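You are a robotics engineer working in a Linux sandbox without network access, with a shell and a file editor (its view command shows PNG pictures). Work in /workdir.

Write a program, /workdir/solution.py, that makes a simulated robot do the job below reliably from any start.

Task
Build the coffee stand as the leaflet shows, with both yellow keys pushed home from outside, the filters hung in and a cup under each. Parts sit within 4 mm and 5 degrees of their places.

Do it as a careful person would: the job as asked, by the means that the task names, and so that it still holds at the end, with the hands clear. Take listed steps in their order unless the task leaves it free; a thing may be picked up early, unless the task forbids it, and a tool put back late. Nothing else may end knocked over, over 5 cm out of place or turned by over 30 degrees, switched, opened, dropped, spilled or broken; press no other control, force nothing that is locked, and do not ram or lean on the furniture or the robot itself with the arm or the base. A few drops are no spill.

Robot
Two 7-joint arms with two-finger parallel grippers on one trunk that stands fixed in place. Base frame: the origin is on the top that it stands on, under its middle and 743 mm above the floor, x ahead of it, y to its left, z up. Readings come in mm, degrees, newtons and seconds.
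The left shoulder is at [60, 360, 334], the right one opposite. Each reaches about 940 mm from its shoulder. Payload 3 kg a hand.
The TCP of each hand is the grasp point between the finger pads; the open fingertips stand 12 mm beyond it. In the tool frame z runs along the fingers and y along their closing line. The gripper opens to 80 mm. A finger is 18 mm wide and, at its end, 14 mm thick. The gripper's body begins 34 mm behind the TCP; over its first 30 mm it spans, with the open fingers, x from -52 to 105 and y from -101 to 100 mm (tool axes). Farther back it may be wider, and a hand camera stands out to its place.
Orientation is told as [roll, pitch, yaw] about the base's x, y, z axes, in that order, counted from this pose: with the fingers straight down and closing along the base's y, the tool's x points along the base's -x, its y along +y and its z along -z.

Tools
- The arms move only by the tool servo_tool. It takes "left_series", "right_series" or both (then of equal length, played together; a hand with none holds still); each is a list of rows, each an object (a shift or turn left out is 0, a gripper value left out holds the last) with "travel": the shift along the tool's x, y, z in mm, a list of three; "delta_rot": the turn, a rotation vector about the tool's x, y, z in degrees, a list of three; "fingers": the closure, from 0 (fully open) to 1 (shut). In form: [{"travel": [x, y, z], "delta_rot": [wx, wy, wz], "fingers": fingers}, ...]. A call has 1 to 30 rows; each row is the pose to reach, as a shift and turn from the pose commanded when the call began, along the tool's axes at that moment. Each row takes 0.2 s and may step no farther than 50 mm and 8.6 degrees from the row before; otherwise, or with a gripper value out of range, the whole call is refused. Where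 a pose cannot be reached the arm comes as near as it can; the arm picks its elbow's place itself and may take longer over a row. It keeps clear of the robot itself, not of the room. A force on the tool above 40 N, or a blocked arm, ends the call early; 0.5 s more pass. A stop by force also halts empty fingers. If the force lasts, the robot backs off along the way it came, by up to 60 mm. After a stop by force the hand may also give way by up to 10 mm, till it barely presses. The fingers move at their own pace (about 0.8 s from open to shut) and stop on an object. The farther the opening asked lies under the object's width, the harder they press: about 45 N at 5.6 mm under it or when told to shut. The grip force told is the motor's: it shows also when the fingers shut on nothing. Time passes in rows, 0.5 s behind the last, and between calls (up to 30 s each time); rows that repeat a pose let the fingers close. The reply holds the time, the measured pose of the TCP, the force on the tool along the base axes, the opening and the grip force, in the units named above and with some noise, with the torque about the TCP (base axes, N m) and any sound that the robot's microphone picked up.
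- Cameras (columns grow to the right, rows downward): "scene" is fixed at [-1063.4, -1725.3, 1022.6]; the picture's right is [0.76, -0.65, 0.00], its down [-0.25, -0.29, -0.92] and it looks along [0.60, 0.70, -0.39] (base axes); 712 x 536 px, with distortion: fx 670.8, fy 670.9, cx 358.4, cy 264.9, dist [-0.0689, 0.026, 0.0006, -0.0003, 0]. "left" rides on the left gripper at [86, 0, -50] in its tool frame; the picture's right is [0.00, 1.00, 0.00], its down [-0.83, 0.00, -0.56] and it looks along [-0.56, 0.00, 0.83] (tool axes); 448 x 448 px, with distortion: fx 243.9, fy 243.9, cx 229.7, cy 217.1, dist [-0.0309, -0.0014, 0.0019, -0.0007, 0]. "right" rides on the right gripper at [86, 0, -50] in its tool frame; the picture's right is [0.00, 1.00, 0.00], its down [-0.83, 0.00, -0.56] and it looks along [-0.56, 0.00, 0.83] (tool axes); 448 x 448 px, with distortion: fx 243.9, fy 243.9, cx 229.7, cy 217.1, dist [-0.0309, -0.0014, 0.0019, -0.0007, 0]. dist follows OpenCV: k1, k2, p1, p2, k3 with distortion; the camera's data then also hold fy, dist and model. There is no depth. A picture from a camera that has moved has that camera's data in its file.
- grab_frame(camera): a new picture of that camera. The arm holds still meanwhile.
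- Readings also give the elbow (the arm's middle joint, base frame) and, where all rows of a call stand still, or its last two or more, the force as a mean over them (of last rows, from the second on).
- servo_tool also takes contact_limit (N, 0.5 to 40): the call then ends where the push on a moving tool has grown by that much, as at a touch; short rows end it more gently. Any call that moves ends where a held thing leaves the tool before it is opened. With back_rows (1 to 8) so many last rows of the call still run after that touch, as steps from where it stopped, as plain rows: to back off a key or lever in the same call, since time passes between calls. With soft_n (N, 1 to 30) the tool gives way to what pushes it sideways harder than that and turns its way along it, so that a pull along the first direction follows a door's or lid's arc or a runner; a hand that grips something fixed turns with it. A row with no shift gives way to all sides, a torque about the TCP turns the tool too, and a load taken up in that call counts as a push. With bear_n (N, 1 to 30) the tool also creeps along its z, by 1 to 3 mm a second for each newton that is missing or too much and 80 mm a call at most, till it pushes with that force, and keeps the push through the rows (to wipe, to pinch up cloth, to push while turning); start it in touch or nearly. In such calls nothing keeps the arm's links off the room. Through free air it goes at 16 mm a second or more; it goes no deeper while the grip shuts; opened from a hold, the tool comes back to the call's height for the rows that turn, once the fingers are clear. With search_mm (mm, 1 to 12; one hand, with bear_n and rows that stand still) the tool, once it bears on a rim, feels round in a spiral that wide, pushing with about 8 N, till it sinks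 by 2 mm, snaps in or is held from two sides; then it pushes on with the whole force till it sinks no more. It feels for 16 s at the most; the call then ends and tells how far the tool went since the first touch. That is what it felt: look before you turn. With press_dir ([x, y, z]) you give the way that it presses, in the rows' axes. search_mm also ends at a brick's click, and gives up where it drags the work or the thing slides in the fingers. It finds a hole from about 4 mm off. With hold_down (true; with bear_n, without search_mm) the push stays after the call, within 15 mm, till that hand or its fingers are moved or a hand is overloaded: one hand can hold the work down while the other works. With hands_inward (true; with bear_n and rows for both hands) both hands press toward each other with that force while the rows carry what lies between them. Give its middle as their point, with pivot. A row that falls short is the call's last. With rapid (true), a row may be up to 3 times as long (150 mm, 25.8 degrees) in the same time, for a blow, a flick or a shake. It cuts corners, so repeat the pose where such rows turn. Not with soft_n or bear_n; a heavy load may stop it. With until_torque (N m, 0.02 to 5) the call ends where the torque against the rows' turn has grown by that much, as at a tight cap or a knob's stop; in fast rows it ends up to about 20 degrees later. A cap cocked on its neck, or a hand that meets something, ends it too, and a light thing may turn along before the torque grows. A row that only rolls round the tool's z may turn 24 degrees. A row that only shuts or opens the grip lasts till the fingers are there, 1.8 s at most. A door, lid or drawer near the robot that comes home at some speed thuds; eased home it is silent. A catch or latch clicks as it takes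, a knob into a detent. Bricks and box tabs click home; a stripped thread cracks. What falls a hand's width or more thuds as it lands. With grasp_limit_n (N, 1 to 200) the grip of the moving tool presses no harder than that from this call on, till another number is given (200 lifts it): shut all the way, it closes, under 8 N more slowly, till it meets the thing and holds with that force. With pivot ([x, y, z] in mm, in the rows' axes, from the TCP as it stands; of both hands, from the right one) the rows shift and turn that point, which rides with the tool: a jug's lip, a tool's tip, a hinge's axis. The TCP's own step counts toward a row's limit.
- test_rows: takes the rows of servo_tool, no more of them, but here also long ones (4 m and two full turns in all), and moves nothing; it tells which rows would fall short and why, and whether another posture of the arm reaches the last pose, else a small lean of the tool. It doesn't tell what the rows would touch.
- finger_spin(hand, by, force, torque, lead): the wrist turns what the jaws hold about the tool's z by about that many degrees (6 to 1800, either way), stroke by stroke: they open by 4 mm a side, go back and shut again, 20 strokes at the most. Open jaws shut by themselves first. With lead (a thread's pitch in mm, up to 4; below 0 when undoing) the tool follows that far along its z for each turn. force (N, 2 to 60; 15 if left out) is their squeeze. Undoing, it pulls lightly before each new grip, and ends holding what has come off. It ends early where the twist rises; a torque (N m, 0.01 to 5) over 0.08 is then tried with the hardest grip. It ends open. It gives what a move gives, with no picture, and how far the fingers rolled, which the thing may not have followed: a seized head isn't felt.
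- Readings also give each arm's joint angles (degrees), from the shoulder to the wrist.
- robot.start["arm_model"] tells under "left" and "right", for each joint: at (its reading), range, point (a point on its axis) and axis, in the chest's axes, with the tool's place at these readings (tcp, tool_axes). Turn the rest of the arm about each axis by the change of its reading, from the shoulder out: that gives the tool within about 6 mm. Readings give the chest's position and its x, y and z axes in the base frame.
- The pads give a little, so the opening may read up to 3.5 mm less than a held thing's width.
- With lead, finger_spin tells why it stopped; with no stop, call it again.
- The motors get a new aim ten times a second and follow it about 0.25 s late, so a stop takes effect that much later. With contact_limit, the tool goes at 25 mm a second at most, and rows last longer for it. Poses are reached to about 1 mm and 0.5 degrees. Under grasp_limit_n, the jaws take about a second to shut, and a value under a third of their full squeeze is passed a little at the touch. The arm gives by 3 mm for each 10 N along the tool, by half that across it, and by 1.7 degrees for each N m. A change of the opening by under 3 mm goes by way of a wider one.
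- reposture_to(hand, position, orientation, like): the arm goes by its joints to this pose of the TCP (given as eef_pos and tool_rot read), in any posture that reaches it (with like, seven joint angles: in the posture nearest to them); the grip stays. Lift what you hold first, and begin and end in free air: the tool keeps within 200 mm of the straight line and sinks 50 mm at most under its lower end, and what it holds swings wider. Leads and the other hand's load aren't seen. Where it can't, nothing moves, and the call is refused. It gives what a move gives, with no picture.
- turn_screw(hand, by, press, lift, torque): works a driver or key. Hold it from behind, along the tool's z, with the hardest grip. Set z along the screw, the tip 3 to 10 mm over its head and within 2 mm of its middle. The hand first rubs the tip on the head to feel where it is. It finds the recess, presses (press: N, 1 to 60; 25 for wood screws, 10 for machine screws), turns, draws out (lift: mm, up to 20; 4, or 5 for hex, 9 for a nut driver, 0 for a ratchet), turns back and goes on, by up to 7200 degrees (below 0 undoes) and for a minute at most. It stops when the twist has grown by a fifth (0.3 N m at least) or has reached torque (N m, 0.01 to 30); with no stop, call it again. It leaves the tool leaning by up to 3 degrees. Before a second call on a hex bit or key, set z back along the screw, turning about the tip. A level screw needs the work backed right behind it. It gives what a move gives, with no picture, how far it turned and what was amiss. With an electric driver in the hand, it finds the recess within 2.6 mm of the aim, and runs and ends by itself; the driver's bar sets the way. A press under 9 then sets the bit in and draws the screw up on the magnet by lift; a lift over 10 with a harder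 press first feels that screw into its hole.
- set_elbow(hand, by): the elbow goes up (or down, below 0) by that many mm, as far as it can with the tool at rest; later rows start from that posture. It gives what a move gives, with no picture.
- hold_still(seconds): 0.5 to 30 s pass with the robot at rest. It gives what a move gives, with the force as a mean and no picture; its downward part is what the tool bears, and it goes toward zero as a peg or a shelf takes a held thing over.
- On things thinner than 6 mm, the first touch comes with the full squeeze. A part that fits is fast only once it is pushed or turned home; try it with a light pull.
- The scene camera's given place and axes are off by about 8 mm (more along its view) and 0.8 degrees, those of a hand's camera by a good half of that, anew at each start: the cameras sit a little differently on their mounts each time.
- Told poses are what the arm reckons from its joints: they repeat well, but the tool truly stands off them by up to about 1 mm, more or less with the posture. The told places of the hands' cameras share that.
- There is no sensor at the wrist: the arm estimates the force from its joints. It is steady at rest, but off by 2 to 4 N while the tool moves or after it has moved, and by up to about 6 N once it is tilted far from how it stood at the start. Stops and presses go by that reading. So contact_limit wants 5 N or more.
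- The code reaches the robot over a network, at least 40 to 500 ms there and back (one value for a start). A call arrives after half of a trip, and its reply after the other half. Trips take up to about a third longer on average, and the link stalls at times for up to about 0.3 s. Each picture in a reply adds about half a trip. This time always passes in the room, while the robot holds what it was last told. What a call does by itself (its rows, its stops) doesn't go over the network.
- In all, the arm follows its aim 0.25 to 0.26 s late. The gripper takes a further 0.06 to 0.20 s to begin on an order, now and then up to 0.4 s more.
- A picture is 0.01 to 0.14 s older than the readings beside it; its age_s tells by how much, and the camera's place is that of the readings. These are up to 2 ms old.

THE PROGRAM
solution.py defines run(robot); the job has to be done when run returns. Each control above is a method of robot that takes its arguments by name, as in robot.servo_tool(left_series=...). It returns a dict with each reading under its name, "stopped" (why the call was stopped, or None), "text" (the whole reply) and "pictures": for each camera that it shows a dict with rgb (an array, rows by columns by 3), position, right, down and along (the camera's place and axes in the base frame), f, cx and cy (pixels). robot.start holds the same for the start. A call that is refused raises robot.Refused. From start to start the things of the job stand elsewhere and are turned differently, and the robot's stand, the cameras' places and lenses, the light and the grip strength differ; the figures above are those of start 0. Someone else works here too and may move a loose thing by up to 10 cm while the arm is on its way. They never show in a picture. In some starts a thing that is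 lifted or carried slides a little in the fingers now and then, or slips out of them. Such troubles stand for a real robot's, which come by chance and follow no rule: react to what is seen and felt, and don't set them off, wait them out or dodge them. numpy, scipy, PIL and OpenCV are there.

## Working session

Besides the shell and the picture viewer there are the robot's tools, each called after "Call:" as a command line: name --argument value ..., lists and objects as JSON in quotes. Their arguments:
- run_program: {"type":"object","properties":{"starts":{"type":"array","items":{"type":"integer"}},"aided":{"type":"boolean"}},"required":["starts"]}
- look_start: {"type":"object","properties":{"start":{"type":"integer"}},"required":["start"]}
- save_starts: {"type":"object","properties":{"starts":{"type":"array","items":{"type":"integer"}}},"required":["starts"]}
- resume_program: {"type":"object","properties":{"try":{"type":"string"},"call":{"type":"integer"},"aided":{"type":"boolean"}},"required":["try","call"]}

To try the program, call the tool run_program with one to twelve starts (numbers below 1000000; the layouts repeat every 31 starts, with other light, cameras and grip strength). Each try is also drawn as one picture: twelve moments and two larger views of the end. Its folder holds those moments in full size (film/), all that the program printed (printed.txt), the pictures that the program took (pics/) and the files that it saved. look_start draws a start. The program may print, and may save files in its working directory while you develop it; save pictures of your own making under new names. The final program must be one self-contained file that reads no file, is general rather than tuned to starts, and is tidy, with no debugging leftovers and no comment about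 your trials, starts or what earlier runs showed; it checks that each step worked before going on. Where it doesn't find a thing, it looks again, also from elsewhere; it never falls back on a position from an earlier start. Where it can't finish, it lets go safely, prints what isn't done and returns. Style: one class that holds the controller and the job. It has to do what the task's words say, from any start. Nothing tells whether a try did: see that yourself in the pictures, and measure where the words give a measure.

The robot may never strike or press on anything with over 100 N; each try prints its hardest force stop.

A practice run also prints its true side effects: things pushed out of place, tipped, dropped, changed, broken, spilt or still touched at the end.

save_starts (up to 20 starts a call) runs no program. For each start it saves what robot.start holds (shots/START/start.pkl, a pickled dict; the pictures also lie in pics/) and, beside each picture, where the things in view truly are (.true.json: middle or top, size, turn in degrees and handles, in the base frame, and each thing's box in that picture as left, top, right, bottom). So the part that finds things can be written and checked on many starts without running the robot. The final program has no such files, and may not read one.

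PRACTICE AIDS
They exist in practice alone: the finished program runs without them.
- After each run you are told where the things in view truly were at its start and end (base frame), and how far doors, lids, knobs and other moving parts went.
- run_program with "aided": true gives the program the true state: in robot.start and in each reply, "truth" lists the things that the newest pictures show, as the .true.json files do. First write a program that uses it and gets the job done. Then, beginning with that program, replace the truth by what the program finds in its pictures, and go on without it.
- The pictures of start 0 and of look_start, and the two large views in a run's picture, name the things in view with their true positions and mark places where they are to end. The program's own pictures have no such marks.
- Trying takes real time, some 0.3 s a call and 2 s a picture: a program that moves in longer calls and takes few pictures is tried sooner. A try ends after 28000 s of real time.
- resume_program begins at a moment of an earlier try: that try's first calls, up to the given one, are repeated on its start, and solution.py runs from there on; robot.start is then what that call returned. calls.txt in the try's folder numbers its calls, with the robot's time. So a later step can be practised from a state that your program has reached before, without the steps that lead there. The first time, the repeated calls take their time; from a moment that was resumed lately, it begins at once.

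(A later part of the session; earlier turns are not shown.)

```bash
cd /workdir; cat src/30_fit* src/40_find*
```

```text
    # ------------------------------------------------------------------------- pictures

    def tool(self, hand):
        return pose(self.state[hand + '_eef_pos']) @ turn('xyz', *self.state[hand + '_tool_rot']) @ DOWN

    def make_view(self, hand, picture):
        rgb = np.ascontiguousarray(picture['rgb'])
        shade = cv2.cvtColor(rgb.astype(np.float32), cv2.COLOR_RGB2YCrCb) * np.float32([1, 2.5, 2.5])
        shade *= 100 / max(float(np.median(shade[:280, :, 0])), 30)
        return Record(hand=hand, tool=self.tool(hand), opening=self.state[hand + '_opening'], rgb=rgb,
                      shade=cv2.GaussianBlur(shade, (0, 0), 0.6), wobble=np.zeros(6), free=None, colours=None,
                      focal=np.array([picture['f'], picture.get('fy', picture['f'])]),
                      centre=np.array([picture['cx'], picture['cy']]),
                      lens=np.array(picture.get('dist', np.zeros(5)), float))

    def camera(self, view):
        return view.tool @ self.mount[view.hand] @ twist(view.wobble)

    @staticmethod
    def pixels(view, local):
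        """Where points, given in the camera's frame, show in the picture."""
        x, y = np.clip(local[:, :2] / np.maximum(local[:, 2:], 1), -2, 2).T
        k1, k2, p1, p2, k3 = view.lens
        square = x * x + y * y
        scale = 1 + square * (k1 + square * (k2 + square * k3))
        bent = np.c_[x * scale + 2 * p1 * x * y + p2 * (square + 2 * x * x),
                     y * scale + 2 * p2 * x * y + p1 * (square + 2 * y * y)]
        return np.where(local[:, 2:] > 1, bent * view.focal + view.centre, -1e4)

    def project(self, view, points):
        return self.pixels(view, carry(inverse(self.camera(view)), points))

    def rays(self, view, pixels):
        matrix = np.r_[np.c_[np.diag(view.focal), view.centre], [[0, 0, 1]]]
        flat = cv2.undistortPoints(np.array(pixels, float).reshape(-1, 1, 2), matrix, view.lens)[:, 0]
        return unit(np.c_[flat, np.ones(len(flat))]) @ self.camera(view)[:3, :3].T

    @staticmethod
    def sample(image, pixels):
        """The picture's values at pixels of any array shape."""
        flat = pixels.reshape(-1, 2).astype(np.float32)
        grid = np.resize(flat, (len(flat) // 1024 + 1, 1024, 2))
        values = cv2.remap(image, grid, None, cv2.INTER_LINEAR)
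        return values.reshape(-1, *image.shape[2:])[:len(flat)].reshape(*pixels.shape[:-1], *image.shape[2:])

    def in_picture(self, view, pixels):
        """Which pixels lie within the picture and clear of the gripper."""
        if view.free is None:
            view.free = np.zeros(view.rgb.shape[:2], np.uint8)
            view.free[4:-4, 4:-4] = 1
            body, _, _, _, *fingers = hand_solids(view.opening)
            pieces = [corners(box((-20, y, -50), (20, y + 30, -33))) for y in range(-105, 105, 30)]
            pieces += [np.r_[corners(a), corners(b)] for a, b in zip(fingers, fingers[1:])
                       if a.frame[1, 3] * b.frame[1, 3] > 0]
            for piece in pieces:
                spots = self.pixels(view, carry(inverse(self.mount[view.hand]), piece))
                hull = cv2.convexHull(spots.round().astype(np.int32))
                cv2.fillConvexPoly(view.free, hull, 0)
                cv2.polylines(view.free, [hull], True, 0, 9)
        column, row = np.clip(pixels.round().astype(int), 0, np.array(view.free.shape[::-1]) - 1).T
        return view.free[row, column] > 0

    def in_sight(self, view, points, things):
        """Which points are neither out of the picture nor behind one of the things."""
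        seen = self.in_picture(view, self.project(view, points))
        rays = self.camera(view)[:3, 3] - points[seen]
        steps = np.r_[1.5, 3, 5, 7, np.arange(10, 60, 4), np.arange(60, 330, 7)]
        within = steps < np.linalg.norm(rays, axis=1)[:, None] - 10
        probes = points[seen][:, None] + unit(rays)[:, None] * steps[:, None]
        hit = np.zeros(within.shape, bool)
        limit = np.broadcast_to(np.where(steps < 10, -0.4, np.where(steps < 60, 0.0, 1.5)), within.shape)
        hit[within] = distance_to(things, probes[within], 2.0) < limit[within]
        seen[seen] = ~hit.any(1)
        return seen

    # -------------------------------------------------------------- fitting shapes to edges

    def visible_edges(self, thing, view, others):
        """A thing's edge points and directions, in its own frame, a few pixels apart in a view."""
        eye = carry(inverse(thing.pose), self.camera(view)[:3, 3])
        points, directions = outline(SHAPES[thing.kind], eye)
        spacing = 0.5 * view.focal[0] / np.linalg.norm(points - eye, axis=1)
        apart = 5 if thing.kind in ('base', 'board', 'rack', 'leaflet') else 3
        keep = np.diff(np.cumsum(spacing) // apart, prepend=0) > 0
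        points, directions = points[keep], directions[keep]
        lengthwise = np.abs((unit(points - eye) * directions).sum(1)) > 0.93
        seen = self.in_sight(view, carry(thing.pose, points), [thing] + others) & ~lengthwise
        return points[seen], directions[seen]

    def edge_profiles(self, view, local, directions, reach):
        """The picture's slope across each modelled edge, and how a shift in space moves that edge."""
        spots = self.pixels(view, local)
        along = unit(self.pixels(view, local + 0.5 * directions) - spots)
        across = along[:, ::-1] * [1, -1]
        steps = np.arange(-reach - 1, reach + 1.01, 0.5)
        grid = (spots[:, None, None] + steps[:, None, None] * across[:, None, None]
                + np.array([-1.2, 0, 1.2])[:, None] * along[:, None, None])
        profile = self.sample(view.shade, grid).mean(2)
        gradient = np.c_[across, -(across * local[:, :2]).sum(1) / local[:, 2]] * view.focal[0] / local[:, 2:]
        return np.linalg.norm(profile[:, 2:] - profile[:, :-2], axis=2), gradient

    def match_edges(self, view, local, directions, reach):
        """How far across each modelled edge the picture's edge lies, with weight and gradient."""
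        slope, gradient = self.edge_profiles(view, local, directions, reach)
        before, middle, after = slope[:, :-2], slope[:, 1:-1], slope[:, 2:]
        steps = np.arange(-reach, reach + 0.01, 0.5)
        peaks = (middle >= after) & (middle > before)
        best = np.arange(len(local)), np.argmax(peaks * middle * np.exp(-0.5 * (steps / reach) ** 2), 1)
        bend = np.maximum(2 * middle[best] - before[best] - after[best], 1e-6)
        error = np.where(peaks[best], steps[best[1]] + 0.25 * (after[best] - before[best]) / bend, 0)
        return error, peaks[best] * ramp(middle[best], 2, 10), gradient

    def pivot(self, thing):
        """The frame in which a thing's freedom is told: the tool that holds it, else its middle."""
        holder = self.holder(thing)
        return self.tool(holder) if holder else pose(carry(thing.pose, SHAPES[thing.kind].points.mean(0)))

    def holder(self, thing):
        return next((hand for hand in HANDS if self.held[hand] is thing), None)

    @staticmethod
    def leverage(pivot, camera, local, gradient):
        """How shifts and turns in the pivot's frame move edges that are given in a camera's frame."""
        between = inverse(pivot) @ camera
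        push = gradient @ between[:3, :3].T
        return np.c_[push, np.cross(carry(between, local), push)]

    def snap(self, thing, views, freedom, spread):
        """Tries many small moves of a thing, some `spread` mm wide, and makes the one that fits best."""
        body, pivot, reach, profiles, rows = SHAPES[thing.kind], self.pivot(thing), 14, [], []
        for view in views:
            points, directions = self.visible_edges(thing, view, self.besides(thing))
            if len(points):
                camera = self.camera(view)
                seen_at = inverse(camera) @ thing.pose
                local = carry(seen_at, points)
                slope, gradient = self.edge_profiles(view, local, directions @ seen_at[:3, :3].T, reach)
                peaks = (slope[:, 1:-1] >= slope[:, 2:]) & (slope[:, 1:-1] > slope[:, :-2])
                profiles.append(peaks * ramp(slope[:, 1:-1], 2, 16))
                rows.append(self.leverage(pivot, camera, local, gradient))
        if not rows:
            return
        profiles, rows = np.vstack(profiles).astype(np.float32), np.vstack(rows)
        scale = freedom * np.repeat([1, 1 / np.linalg.norm(body.points.std(0))], 3)
        chance, best = np.random.default_rng(0), np.zeros((1, 6))
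        for share, blur in ((0.6, 2.5), (0.35, 2), (0.2, 1.5), (0.1, 1.5), (0.05, 1.5)):
            smooth = cv2.GaussianBlur(profiles, (13, 1), blur)
            smooth[:, [0, -1]] = 0
            steps = np.r_[best, best[chance.integers(len(best), size=600)]
                          + chance.normal(0, share * spread, (600, 6)) * scale]
            columns = np.clip(2 * (steps @ rows.T + reach) + 0.5, 0, 4 * reach).astype(int)
            best = steps[np.argsort(-smooth[np.arange(len(rows)), columns].sum(1))[:8]]
        thing.pose = pivot @ twist(best[0]) @ inverse(pivot) @ thing.pose

    def refit(self, thing, views, freedom, spread=8):
        """Finds a thing's exact pose from a rough one."""
        self.snap(thing, views, freedom, spread)
        self.snap(thing, views, freedom, spread / 2)
        self.fit([thing], views, freedom, (2, 2, 2))

    def besides(self, *things):
        return [other for other in self.things if all(other is not thing for thing in things)]

    def fit(self, things, views, freedom=FLAT, reaches=(6, 4, 3, 2, 2), joined=False, calibrate=False):
        """Moves the things till their edges lie on those in the views, and rates the result.

        `freedom` tells, from 0 to 1, how free each shift and turn is; `joined` things move as one.
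        With `calibrate`, the cameras' mounts are fitted too, with the finger pads as marks on the tool.
        """
        count = len(things)
        total = 6 * (count + 2 + len(views))
        stiffness = np.r_[np.tile(np.repeat([0.02, 5.0], 3) / (freedom + 1e-6) ** 2, count),
                          np.tile([0.01] * 3 + [1e4] * 3 if calibrate else [1e12] * 6, 2),
                          np.tile([3.0] * 3 + [4e5] * 3 if len(views) > 1 else [1e12] * 6, len(views))]
        slots = [0] * count if joined else list(range(count))
        pivots, gone = [self.pivot(things[slot]) for slot in slots], np.zeros(total)
        for stage, reach in enumerate(reaches):
            if stage % 3 == 0:
                edges = {(i, k): self.visible_edges(thing, view, self.besides(thing))
                         for i, view in enumerate(views) for k, thing in enumerate(things)}
            normal, pull, tally = np.diag(stiffness), -stiffness * gone, np.zeros((count, 2))
            for i, view in enumerate(views):
                camera = self.camera(view)
                mount_at = 6 * (count + HANDS.index(view.hand)) + np.arange(6)
                targets = [(k, inverse(camera) @ thing.pose, *edges[i, k]) for k, thing in enumerate(things)]
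                if calibrate:
                    targets.append((None, inverse(self.mount[view.hand]), *pad_edges(view.opening)[:2]))
                for k, seen_at, points, directions in targets:
                    if not len(points):
                        continue
                    local = carry(seen_at, points)
                    error, strength, gradient = self.match_edges(view, local, directions @ seen_at[:3, :3].T, reach)
                    weight = strength / (1 + (error / (0.15 + reach / 4)) ** 2)
                    rows, at = -np.c_[gradient, np.cross(local, gradient)], mount_at
                    if k is not None:
                        rows = np.c_[rows, rows, self.leverage(pivots[k], camera, local, gradient)]
                        at = np.r_[at, 6 * (count + 2 + i) + np.arange(6), 6 * slots[k] + np.arange(6)]
                        tally[k] += (strength * (np.abs(error) < np.maximum(1, 220 / local[:, 2]))).sum(), len(error)
                    normal[np.ix_(at, at)] += rows.T @ (rows * weight[:, None])
                    pull[at] += rows.T @ (weight * error)
            steps = np.linalg.solve(normal, pull).reshape(-1, 6)
            gone += steps.ravel()
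            for thing, pivot, step, (matched, seen) in zip(things, pivots, steps[slots], tally):
                thing.pose = pivot @ twist(step) @ inverse(pivot) @ thing.pose
                thing.match, thing.seen = matched / (seen + 15), seen
            for hand, step in zip(HANDS, steps[count:]):
                self.mount[hand] = self.mount[hand] @ twist(step * calibrate)
            for view, step in zip(views, steps[count + 2:]):
                view.wobble = view.wobble + step
        for view in views:
            view.wobble = np.zeros(6)

    def find_pads(self, hand, views):
        """Sets a camera's place on its hand from where the finger pads show."""
        dark = np.log(np.median([cv2.GaussianBlur(v.rgb.max(2), (0, 0), 1) for v in views], axis=0) + 5)
        points, _, away = pad_edges(views[0].opening)
        outside, inside = (carry(inverse(MOUNT), points + s * away) for s in (1.2, -1.2))
        offset = np.zeros(3)
        for spread, step in (((16, 16, 26), 2.0), ((2, 2, 4), 0.5)):
            grid = np.array(list(itertools.product(*[np.arange(-s, s + 0.1, step) for s in spread]))) + offset
            off, on = (self.sample(dark.astype(np.float32), self.pixels(
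                views[0], (side - grid[:, None]).reshape(-1, 3))).reshape(len(grid), -1)
                for side in (outside, inside))
            offset = grid[np.argmax(np.clip(off - on, -0.5, 0.5).mean(1))]
        self.mount[hand] = MOUNT @ pose(offset)


    # ------------------------------------------------------------------ finding the things

    @staticmethod
    def tint(view):
        """Each pixel's redness, blueness and brightness, as logarithms."""
        logs = np.log(cv2.GaussianBlur(view.rgb.astype(np.float32), (0, 0), 1) + 4)
        return np.dstack([logs[..., 0] - logs[..., 1], logs[..., 2] - logs[..., 1], logs[..., 1]])

    def learn_table(self, hand, views):
        """Notes how the table looks to a camera, which tells the camera's colour cast."""
        top = lattice(np.arange(130, 560, 10), np.arange(-650, 400, 10), [0])
        spots = [self.project(view, top) for view in views]
        self.table_tint[hand] = np.median(np.vstack(
            [self.sample(self.tint(v), s[self.in_picture(v, s)]) for v, s in zip(views, spots)]), axis=0)

    def colour(self, view, name):
        """How much each pixel has the named colour, from 0 to 1."""
        if view.colours is None:
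            red, blue, light = np.moveaxis(self.tint(view) - self.table_tint[view.hand], 2, 0)
            glare = ramp(view.rgb[..., :2].min(2).astype(np.float32), 215, 245)
            yellow = ramp(-blue + 0.25 * glare, 0.35, 0.5) * ramp(red + 0.15 * glare, -0.1, -0.02)
            wood = ramp(red + 0.6 * blue, 0.06, 0.16)
            view.colours = dict(
                wood=wood, yellow=yellow * ramp(light, -0.6, -0.3) * (1 - wood),
                tan=ramp(red - blue, 0.14, 0.26) * (1 - wood) * (1 - yellow),
                white=ramp(blue - red, 0.06, 0.14) * ramp(light, -0.8, -0.4) * ramp(red, -0.3, -0.2),
                green=ramp(-red, 0.18, 0.3) * ramp(-blue, -0.15, -0.05),
                plain=ramp(-np.hypot(red, blue), -0.18, -0.12))
        return view.colours[name]

    def colour_at(self, name, points, views, steepness=4):
        """That colour's share at points of the room, over the views, and how well they are seen."""
        total, weight = np.zeros(len(points)), np.zeros(len(points))
        for view in views:
            spots = self.project(view, points)
            seen = np.flatnonzero(self.in_picture(view, spots))
            steep = unit(self.camera(view)[:3, 3] - points[seen])[:, 2] ** steepness + 0.02
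            total[seen] += steep * self.sample(self.colour(view, name), spots[seen])
            weight[seen] += steep
        return total / np.maximum(weight, 1e-6), weight

    def flat_guesses(self, kind, views, area, level=0.0):
        """Poses in an area at which a level thing's outline best matches its colour from above."""
        looks, body, cell = LOOKS[kind], SHAPES[kind], 3.0
        middle = (body.low + body.high) / 2 * [1, 1, 0]
        radius = int(np.linalg.norm(body.high[:2] - middle[:2]) / cell) + 7
        xs, ys = (np.arange(low - radius * cell, high + radius * cell, cell) for low, high in area)
        share, _ = self.colour_at(looks.colour, lattice(xs, ys, [level + looks.top]), views)
        chart = share.reshape(len(xs), len(ys)).astype(np.float32)
        if looks.colour == 'white':     # the robot is white too
            chart[xs < 135] = 0
        steps = np.arange(-radius, radius + 1) * cell
        depth = shape_distance(body, lattice(steps, steps, [looks.top - 1 - looks.rest]) + middle)
        inside, outside = (depth < 0) & (depth > -looks.band), (depth > 3) & (depth < 3 + looks.band)
        pattern = (inside / inside.sum() - outside / outside.sum()).reshape(len(steps), -1).astype(np.float32)
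        scores = np.array([cv2.matchTemplate(chart, cv2.warpAffine(
            pattern, cv2.getRotationMatrix2D((radius, radius), float(yaw), 1), pattern.shape), cv2.TM_CCORR)
            for yaw in looks.yaws])
        best, apart = scores.max(0), max(10, int(min(body.high[:2] - middle[:2]) / cell))
        for _ in range(12):
            i, j = np.unravel_index(np.argmax(best), best.shape)
            if best[i, j] < 0.12:
                break
            yield (shift(xs[i + radius], ys[j + radius], level + looks.rest)
                   @ turn('z', looks.yaws[np.argmax(scores[:, i, j])]) @ pose(-middle))
            best[max(i - apart, 0):i + apart + 1, max(j - apart, 0):j + apart + 1] = 0

    def spots(self, name, views, area):
        """Places over an area at which several views show a small patch of the named colour."""
        patches, rays = [], []
        for view in views:
            mask = (self.colour(view, name) > 0.5).astype(np.uint8)
            _, labels, stats, centres = cv2.connectedComponentsWithStats(mask)
            small = (stats[:, 4] >= 12) & (stats[:, 4] < 5000) & self.in_picture(view, np.nan_to_num(centres))
            for i in np.flatnonzero(small):
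                left, top, width, height, size = stats[i]
                small[i] = mask[max(top - 12, 0):top + height + 12, max(left - 12, 0):left + width + 12].sum() < 2 * size
            patch = small[labels].astype(np.float32)
            patches.append(0.6 * cv2.GaussianBlur(patch, (0, 0), 1.5) + 0.8 * cv2.GaussianBlur(patch, (0, 0), 5))
            if small.any():
                rays += [(self.camera(view)[:3, 3], ray) for ray in self.rays(view, centres[small]) if ray[2] < -0.3]
        if not rays:
            return []
        heights = np.arange(2, 250, 2.0)
        points = np.vstack([eye + np.outer((heights - eye[2]) / ray[2], ray) for eye, ray in rays])
        support, doubt = np.zeros(len(points)), np.zeros(len(points))
        for view, patch in zip(views, patches):
            pixels = self.project(view, points)
            seen, value = self.in_picture(view, pixels), self.sample(patch, pixels)
            support, doubt = support + seen * value, doubt + seen * (1 - value)
        within = np.all([(points[:, i] > low) & (points[:, i] < high) for i, (low, high) in enumerate(area)], axis=0)
        score = np.where(within & (support > 1.25), support - 0.25 * doubt, -np.inf).reshape(len(rays), -1)
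        eyes, ways = np.array(rays).transpose(1, 0, 2)
        across = np.eye(3) - ways[:, :, None] * ways[:, None]
        places = []
        while len(places) < 7 and score.max() > -1:
            ray, step = np.unravel_index(np.argmax(score), score.shape)
            place = points[ray * len(heights) + step]
            for reach in (12, 6, 4, 4):
                misses = (across @ (eyes - place)[..., None])[..., 0]
                weight = 1 / (1 + (np.linalg.norm(misses, axis=1) / reach) ** 4)
                place = place + np.linalg.solve(np.tensordot(weight, across, 1) + 0.01 * np.eye(3), weight @ misses)
            score[ray], score[np.linalg.norm(misses, axis=1) < 14] = -np.inf, -np.inf
            if all(np.linalg.norm(place - other) > 15 for other in places):
                places.append(place)
        return places

    def colour_rating(self, name, poses, inside, outside, views):
        """How well each pose puts some points on a colour and others off it."""
        poses = np.array(poses)
        points = np.r_[inside, outside] @ poses[:, :3, :3].transpose(0, 2, 1) + poses[:, None, :3, 3]
        share = self.colour_at(name, points.reshape(-1, 3), views, 0)[0].reshape(len(poses), -1)
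        return share[:, :len(inside)].mean(1) - share[:, len(inside):].mean(1)

    def edge_rating(self, kind, poses, views):
        """How well each pose puts a shape's edges near edges in the views."""
        ratings = np.zeros(len(poses))
        for view, (i, placed) in itertools.product(views, enumerate(poses)):
            seen_at = inverse(self.camera(view)) @ placed
            points, directions = (each[::8] for each in outline(SHAPES[kind], inverse(seen_at)[:3, 3]))
            local = carry(seen_at, points)
            seen = self.in_picture(view, self.pixels(view, local))
            if seen.any():
                error, strength, _ = self.match_edges(view, local[seen], directions[seen] @ seen_at[:3, :3].T, 3)
                ratings[i] += (strength * np.exp(-(error / 2) ** 2) - 0.25).sum()
        return ratings

    def key_guesses(self, place, views):
        """Poses of a key near a yellow spot, standing or lying on what is there."""
        level = min((0, 14, BASE_TOP, 100, BOARD_TOP), key=lambda top: abs(place[2] - 11 - top))
        probes = lattice(np.arange(-27, 42, 4), np.arange(-14, 15, 4), np.arange(2, 29, 4))
        depth = shape_distance(SHAPES['key'], probes)
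        guesses = []
        for rest in KEY_RESTS:
            poses = [shift(place[0] + x, place[1] + y, level) @ spin @ rest
                     for spin in (turn('z', yaw) for yaw in range(0, 360, 15))
                     for x, y in lattice(*[(-8, -4, 0, 4, 8)] * 2)]
            ratings = self.colour_rating('yellow', poses, probes[depth < -1][::2],
                                         probes[(depth > 4) & (depth < 7)][::5], views)
            if ratings.max() > 0.2:
                guesses.append(poses[np.argmax(ratings)])
        return guesses

    def filter_guesses(self, place, views):
        """Poses of a filter whose grip is at a green spot."""
        inside, outside = lattice(np.arange(-21, 22, 7), [-4.5, 4.5], [-4.5, 4.5]), lattice([-33, 33], [0], [0])
        poses = [pose(place) @ turn('yz', rise, yaw) for rise in range(-80, 81, 16) for yaw in range(0, 180, 12)]
        chance = np.random.default_rng(0)
        for spread in (6, 4, 2, 1, 0):
            ratings = self.colour_rating('green', poses, inside, outside, views)
            grip = poses[np.argmax(ratings)]
            poses = [grip] + [grip @ twist(step) for step in chance.normal(0, spread, (150, 6)) * [1.5, .6, .6, 0, .04, .04]]
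        if ratings.max() < 0.3:
            return []
        poses = [grip @ turn('xz', roll, end) @ shift(-np.mean(GRIP_X), 0, -GRIP_Z)
                 for end in (0, 180) for roll in range(0, 360, 10)]
        poses = [p for p in poses if carry(p, np.r_[ring(0, 40, 3), [(0, 0, -85)]])[:, 2].min() > -18
                 and (p[2, 2] > -0.5 or p[2, 3] < 60)]
        ratings, guesses = self.edge_rating('filter', poses, views), []
        for i in np.argsort(-ratings):
            if len(guesses) < 3 and all(gap(poses[i], other)[1] > 15 for other in guesses):
                guesses.append(poses[i])
        return guesses

    def best_views(self, point, views, count=5):
        """The views that show a point from nearest and steepest."""
        seeing = [v for v in views if self.in_picture(v, self.project(v, point[None]))[0]]
        offsets = [self.camera(v)[:3, 3] - point for v in seeing]
        return [seeing[i] for i in np.argsort([o @ o / max(o[2], 1) for o in offsets])[:count]]

    def guesses(self, kind, views, area):
        """Yields, for each place where such a thing may be, the views of it and its likely poses."""
        if kind in ('key', 'filter'):
            for place in self.spots(LOOKS[kind].colour, views, area):
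                near = self.best_views(place, views)
                yield near, (self.key_guesses if kind == 'key' else self.filter_guesses)(place, near)
            return
        for guess in self.flat_guesses(kind, views, area):
            near, poses = self.best_views(self.middle(part(kind, guess)), views), [guess]
            if kind == 'upright':
                poses.append(guess @ shift(228) @ turn('z', 180))
            elif kind == 'leaflet':
                poses.append(guess @ shift(200) @ turn('z', 180))
            elif kind == 'cup':
                cup = part(kind, guess)
                self.snap(cup, near, FLAT * (np.arange(6) < 3), 8)
                poses = [cup.pose @ turn('z', yaw) for yaw in range(0, 360, 8)]
                poses = [poses[i] for i in np.argsort(-self.edge_rating(kind, poses, near))[:2]]
            yield near, poses

    @staticmethod
    def middle(thing):
        body = SHAPES[thing.kind]
        return carry(thing.pose, (body.low + body.high) / 2)

    def overlaps(self, thing, others):
        """Whether a thing would stand inside one of the others, or is one of them seen again."""
        edges = carry(thing.pose, SHAPES[thing.kind].points[::6])
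        edges += 2 * unit(self.middle(thing) - edges) - [0, 0, 1]
        return ((distance_to(others, edges, 5) < -0.5).mean() > 0.2 or edges[:, 2].min() < -15
                or any(np.linalg.norm(self.middle(t) - self.middle(thing)) < 18
                       for t in others if t.kind == thing.kind))

    def detect(self, kind, views, wanted, area=TABLE):
        """Up to so many things of a kind that the views show and that aren't known yet, best first."""
        found = []
        for near, poses in self.guesses(kind, views, area):
            tries = [t for t in (part(kind, p) for p in poses) if not self.overlaps(t, self.things + found)]
            for thing in tries:
                self.refit(thing, near, LOOKS[kind].freedom)
            if self.chatty: print('   ', kind, [(self.middle(t).round(), round(heading(t.pose)), round(float(t.match), 2), int(t.seen)) for t in tries])  #DEV
            tries = [t for t in tries if t.match > LOOKS[kind].least and not self.overlaps(t, self.things + found)]
            found += sorted(tries, key=lambda t: -t.match)[:1]
            if sum(t.match > LOOKS[kind].least + 0.2 for t in found) >= wanted:
                break
        return sorted(found, key=lambda t: -t.match)[:wanted]

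    def found(self):
        return [thing for thing in self.things if thing.kind in LOOKS]

    def missing(self, kind):
        return LOOKS[kind].count - sum(thing.kind == kind for thing in self.things)

    def calibrate(self, views):
        """Fits the cameras' mounts to the finger pads and to the largest things."""
        for hand in HANDS:
            own = [view for view in views if view.hand == hand]
            self.find_pads(hand, own)
            self.learn_table(hand, own)
        for kind in ('base', 'board', 'rack'):
            self.things += self.detect(kind, views, 1)
        self.fit(self.found(), views, reaches=(6, 4, 3, 2, 2, 2), calibrate=True)
```

```bash
cd /workdir; cat src/50_arm* src/70_move*
```

```text
    # ------------------------------------------------------------- the arms' reach and room

    def arm_model(self, hand):
        model = self.state['arm_model'][hand]
        chest = pose(self.state['chest position'], np.transpose(self.state['chest axes']))
        axes = unit(np.array(model['axis']) @ chest[:3, :3].T)
        tool = chest @ pose(model['tcp'], Rotation.from_matrix(np.transpose(model['tool_axes'])).as_matrix())
        limits = np.radians(model['range']).T
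        limits[1, 3] -= np.radians(5)       # folded farther, the arm is too near to itself
        return Record(at=np.radians(model['at']), limits=limits, tool=tool, axes=axes,
                      points=carry(chest, model['point']), cross=np.cross(np.eye(3), axes[:, None]))

    def joints(self, hand):
        return np.radians(self.state[hand + '_joint angles'])

    def forward(self, hand, angles):
        """For each row of joint angles: the tool's pose, and each joint's place and axis."""
        arm, angles = self.arms[hand], np.atleast_2d(angles)
        spin, origin, points, axes = np.tile(np.eye(3), (len(angles), 1, 1)), 0, [], []
        for change, point, axis, cross in zip((angles - arm.at).T[..., None, None], arm.points, arm.axes, arm.cross):
            points.append(spin @ point + origin)
            axes.append(spin @ axis)
            spin = spin @ (np.eye(3) + np.sin(change) * cross + (1 - np.cos(change)) * (cross @ cross))
            origin = points[-1] - spin @ point
        tools = np.tile(np.eye(4), (len(angles), 1, 1))
        tools[:, :3, :3], tools[:, :3, 3] = spin @ arm.tool[:3, :3], spin @ arm.tool[:3, 3] + origin
        return tools, np.stack(points, 1), np.stack(axes, 1)

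    def solve(self, hand, targets, angles, pull=0.15, rounds=45):
        """Joint angles for the targets, sought from the given ones, and which targets they reach."""
        low, high = self.arms[hand].limits + np.radians([[4], [-4]])
        for remaining in range(rounds, 0, -1):
            tools, points, axes = self.forward(hand, angles)
            spin = Rotation.from_matrix(targets[:, :3, :3] @ tools[:, :3, :3].transpose(0, 2, 1)).as_rotvec()
            error = np.c_[(targets - tools)[:, :3, 3] / 300, spin][..., None]
            columns = np.concatenate([np.cross(axes, tools[:, None, :3, 3] - points) / 300, axes], 2)
            rows = columns.transpose(0, 2, 1)
            away = np.maximum(low + 0.4 - angles, 0) - np.maximum(angles - high + 0.4, 0)
            drift = (pull * (remaining > 6) * ((REST - angles) * EASE + 4 * away))[..., None]
            step = (drift + columns @ np.linalg.solve(rows @ columns + 1e-3 * np.eye(6), error - rows @ drift))[..., 0]
            angles = np.clip(angles + step / np.maximum(np.abs(step).max(1, keepdims=True) / 0.4, 1), low, high)
        return angles, np.linalg.norm(error, axis=(1, 2)) < 0.002

    def strain(self, hand, angles):
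        """How awkward postures are: far from rest, near the joints' ends, or stretched out."""
        low, high = self.arms[hand].limits
        room = np.minimum(angles - low, high - angles)
        return ((EASE * (angles - REST) ** 2).sum(-1) / 4 + 2 * (ramp(room, 0.4, 0) ** 2).sum(-1)
                + 3 * ramp(angles[..., 3], 0.95, 0.45))

    def postures(self, hand, targets):
        """For each target a few ways to reach it, the easiest first, and how awkward each is."""
        targets, shoulder = np.array(targets), self.arms[hand].points[0]
        angles = np.tile(POSTURE_SEEDS, (len(targets), 1, 1))
        x, y, _ = (targets[:, :3, 3] - 150 * targets[:, :3, 2] - shoulder).T
        angles[..., 0] += self.arms[hand].axes[0, 2] * np.arctan2(y, x)[:, None]
        tried = np.hypot(x, y)[:, None] < np.where(POSTURE_SEEDS[:, 3] > REST[3], 340, 960)
        costs = np.full(tried.shape, np.inf)
        if tried.any():
            angles[tried], reached = self.solve(hand, targets[tried.nonzero()[0]], angles[tried])
            costs[tried] = np.where(reached, self.strain(hand, angles[tried]), np.inf)
        order = np.argsort(costs, axis=1)
        return np.take_along_axis(angles, order[..., None], 1), np.take_along_axis(costs, order, 1)

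    def arm_balls(self, hand, angles):
        """For each posture: the tool's pose, and balls (x, y, z, radius) that cover the arm."""
        tools, points, axes = self.forward(hand, angles)
        shoulder, upper, elbow, wrist = (points[:, i] for i in (1, 2, 3, 4))
        lower = elbow + (wrist - elbow) - axes[:, 4] * ((wrist - elbow) * axes[:, 4]).sum(1, keepdims=True)
        balls = [(shoulder + s * 60 * axes[:, 1], 68) for s in SIDES]
        balls += [(shoulder + t * (upper - shoulder), 64) for t in (0.3, 0.5, 0.7, 0.9)]
        balls += [(elbow + s * 50 * axes[:, 3], 66) for s in SIDES]
        balls += [(lower + t * (wrist - lower), 60) for t in (0.1, 0.3, 0.45)]
        balls += [(lower + t * (wrist - lower) + 75 * axes[:, 5], 42) for t in (0.55, 0.7, 0.85)]
        balls += [(wrist + d * axes[:, 5], 55) for d in (-20, 30, 78)]
        return tools, np.stack([np.c_[centre, np.full(len(centre), radius)] for centre, radius in balls], 1)

    def whole_arm(self, hand, angles):
        """Balls that cover an arm with its hand in one posture."""
        tools, balls = self.arm_balls(hand, angles)
        cover = np.array([(0, -65, -65, 60), (0, 0, -65, 60), (0, 65, -65, 60), (90, 0, -70, 35), (0, 0, -10, 55),
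                          (-25, 25, -140, 65), (0, 0, -200, 55), (0, 0, -255, 50)])
        return np.r_[balls[0], np.c_[carry(tools[0], cover[:, :3]), cover[:, 3]]]

    @staticmethod
    def room(balls, things, reach=40, floor=0):
        """For each row of balls, the least gap between them and the things or the table."""
        points, radii = balls[..., :3].reshape(-1, 3), balls[..., 3].ravel()
        gaps = np.minimum(distance_to(things, points, radii + reach), points[:, 2] - floor) - radii
        return gaps.reshape(len(balls), -1).min(1)

    @staticmethod
    def spread(poses, balls):
        """The balls of a body, once for each of its poses."""
        poses = np.array(poses)
        points = balls[:, :3] @ poses[:, :3, :3].transpose(0, 2, 1) + poses[:, None, :3, 3]
        radii = balls[:, 3] if balls.shape[1] > 3 else np.zeros(len(balls))
        return np.concatenate([points, np.broadcast_to(radii[:, None], (*points.shape[:2], 1))], 2)

    def arm_room(self, hand, angles, things, other=None):
        """For each posture, the least gap between the arm and the things, the robot or the table."""
        tools, balls = self.arm_balls(hand, angles)
        partner = HANDS[hand == 'left']
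        other = self.whole_arm(partner, self.joints(partner) if other is None else other)
        outer = np.concatenate([balls[:, 8:], self.spread(tools, hand_balls(80)[::12])], 1)

        def gaps(first, second):
            apart = np.linalg.norm(first[:, :, None, :3] - second[:, None, :, :3], axis=3)
            return (apart - first[:, :, None, 3] - second[:, None, :, 3]).min((1, 2))
        return np.min([self.room(balls[:, 6:], things), gaps(np.concatenate([balls, outer], 1), other[None]) - 25,
                       gaps(outer[:, 6:], balls[:, :5]) - 5, self.room(outer, self.all('trunk'), 60, -100) - 22], axis=0)

    def path_room(self, hand, start, end, opening):
        """The room along a turn of the joints, evenly, from one posture to another."""
        angles = np.linspace(start, end, int(np.abs(end - start).max() / 0.035) + 2)
        tools, held = self.forward(hand, angles)[0], self.held[hand]
        things = self.besides(held)
        rooms = [self.arm_room(hand, angles, things), self.room(self.spread(tools, hand_balls(opening)), things)]
        if held:
            load = self.spread(tools @ held.in_hand, load_points(held.kind))
            upper = self.arm_balls(hand, angles)[1][:, :8]
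            apart = np.linalg.norm(load[:, ::7, None, :3] - upper[:, None, :, :3], axis=3) - upper[:, None, :, 3]
            rooms += [self.room(load, things), apart.min((1, 2))]
        return np.min(rooms, axis=0), tools[:, :3, 3]

    def route(self, hand, start, goal, opening, margin):
        """Postures that lead from one to another with a margin of room, or None."""
        ends = [self.path_room(hand, q, q, opening) for q in (start, goal)]
        low, high = self.arms[hand].limits + [[0.12], [-0.12]]

        def clear(first, second):
            rooms, places = self.path_room(hand, first, second, opening)
            needs = [room[0] - 2 + 0.12 * np.linalg.norm(places - place[0], axis=1) for room, place in ends]
            return (rooms >= np.minimum(np.min(needs, axis=0), margin)).all() and places[:, 2].max() < 750

        def sprout(angles, attempt):
            if attempt < 8 or self.chance.random() < 0.4:
                offset = (0, 0, (70, 140, 220, 320)[attempt // 2]) if attempt < 8 else self.chance.normal((0, 0, 90), 80)
                target = moved(self.forward(hand, angles)[0][0], offset)
                return self.solve(hand, target[None], angles[None], pull=0.05, rounds=12)[0][0]
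            aloft = start + self.chance.random(7) * (goal - start) + self.chance.normal(0, 0.35, 7)
            aloft[[1, 3]] = self.chance.normal((-0.2, 1.7), 0.3)
            return angles + self.chance.uniform(0.2, 1) * (aloft - angles)

        def shortened(way):
            farthest = next(i for i in range(len(way) - 1, 0, -1) if i == 1 or clear(way[0], way[i]))
            return [way[farthest]] + (shortened(way[farthest:]) if farthest < len(way) - 1 else [])

        if clear(start, goal):
            return [goal]
        trees = ([[start]], [[goal]])
        for attempt in range(300):
            growing, facing = trees[attempt % 2], trees[1 - attempt % 2]
            branch = growing[0 if attempt < 8 else self.chance.integers(len(growing))]
            tip = np.clip(sprout(branch[-1], attempt), low, high)
            if clear(branch[-1], tip):
                growing.append(branch + [tip])
                for other in sorted(facing, key=lambda way: np.linalg.norm((way[-1] - tip)[:6]))[:3]:
                    if clear(tip, other[-1]):
                        return shortened((growing[-1] + other[::-1])[::1 if attempt % 2 == 0 else -1])
        return None

    # ------------------------------------------------------------------- moving the arms

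    def act(self, control, **arguments):
        """Calls a control and notes the readings; tells why the call was stopped, or None."""
        self.state = getattr(self.robot, control)(**arguments)
        stopped = self.state['stopped']
        if stopped and 'left the tool' in stopped:
            self.state = self.robot.hold_still(seconds=1)
            self.ncall += 1  #DEV
        for hand, thing in self.held.items():
            if thing:
                thing.pose = self.tool(hand) @ thing.in_hand
                if self.opening(hand) < self.grip[hand] / 2:
                    self.held[hand], thing.sure = None, False
                    thing.pose[2, 3] -= max(points_of(thing)[:, 2].min(), 0)
                    raise Setback(f'the {thing.kind} slipped out of the fingers')
        return stopped

    def opening(self, hand):
        return self.state[hand + '_opening']

    def force(self, hand):
        return np.array(self.state[hand + '_contact_force'])

    def slide(self, hand, target, speed=120, **options):
        """Moves the tool straight to a pose; tells why it was stopped on the way, or None."""
        start = self.tool(hand)
        distance, angle = gap(start, target)
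        count = int(min(max(5 * distance / speed, angle / 5), 29)) + 1
        steps = [inverse(start) @ blend(start, target, (i + 1) / count) for i in range(count)]
        rows = [dict(travel=step[:3, 3].tolist(),
                     delta_rot=Rotation.from_matrix(step[:3, :3]).as_rotvec(degrees=True).tolist()) for step in steps]
        return self.act('servo_tool', **{hand + '_series': rows}, **options)

    def feel(self, hand, target, limit=7):
        """Moves the tool slowly toward a pose till it touches something; tells how far short it stays."""
        self.slide(hand, target, 25, contact_limit=limit)
        return gap(self.tool(hand), target)[0]

    def glide(self, hand, target, speed=120):
        """Moves the tool straight to a pose through free air, and makes sure that it gets there."""
        stopped = self.slide(hand, target, speed)
        if stopped or np.any(np.greater(gap(self.tool(hand), target), (5, 3))):
            raise Setback(f'the {hand} arm fell short of its aim')

    def set_fingers(self, hand, opening, **options):
        if abs(opening - self.opening(hand)) > 1:
            self.act('servo_tool', **{hand + '_series': [dict(fingers=1 - opening / 80)]}, **options)

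    def swing(self, hand, goal):
        """Turns the joints evenly to a posture, in pieces that keep close to that way."""
        start = self.joints(hand)
        for angles in np.linspace(start, goal, int(np.abs(goal - start).max() / 1.0) + 2)[1:]:
            tool = self.forward(hand, angles)[0][0]
            angles_told = Rotation.from_matrix((tool @ DOWN)[:3, :3]).as_euler('xyz', degrees=True)
            try:
                stopped = self.act('reposture_to', hand=hand, position=tool[:3, 3].tolist(),
                                   orientation=angles_told.tolist(), like=np.degrees(angles).tolist())
            except self.robot.Refused as refusal:
                stopped = str(refusal)
            if stopped:
                self.rise(hand)
                raise Setback(f'the {hand} arm was stopped on its way: {stopped}')

    def rise(self, hand):
        """Draws the tool back or up a little, whichever leaves it more room."""
        tools = [self.tool(hand) @ shift(z=-40), moved(self.tool(hand), 40 * UP)]
        self.feel(hand, tools[np.argmax(self.hand_room(tools, self.opening(hand), self.besides(self.held[hand])))], 15)

    def travel(self, hand, goal):
        """Brings an arm to a posture through free air."""
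        if np.abs(self.joints(hand) - goal).max() < (0.1 if goal is PARKED else 0.02):
            return
        way = next(filter(None, (self.route(hand, self.joints(hand), goal, self.opening(hand), margin)
                                 for margin in (25, 14, 7))), None)
        if way is None:
            raise Setback(f'no free way for the {hand} arm')
        for angles in way:
            self.swing(hand, angles)

    def go(self, hand, goal, opening=None):
        """Brings an arm to a posture, after the other one has got out of its way."""
        self.travel(HANDS[hand == 'left'], PARKED)
        if opening:
            self.set_fingers(hand, opening)
        self.travel(hand, goal)

    def look(self, hand):
        return self.make_view(hand, self.robot.grab_frame(camera=hand)['pictures'][hand])
```

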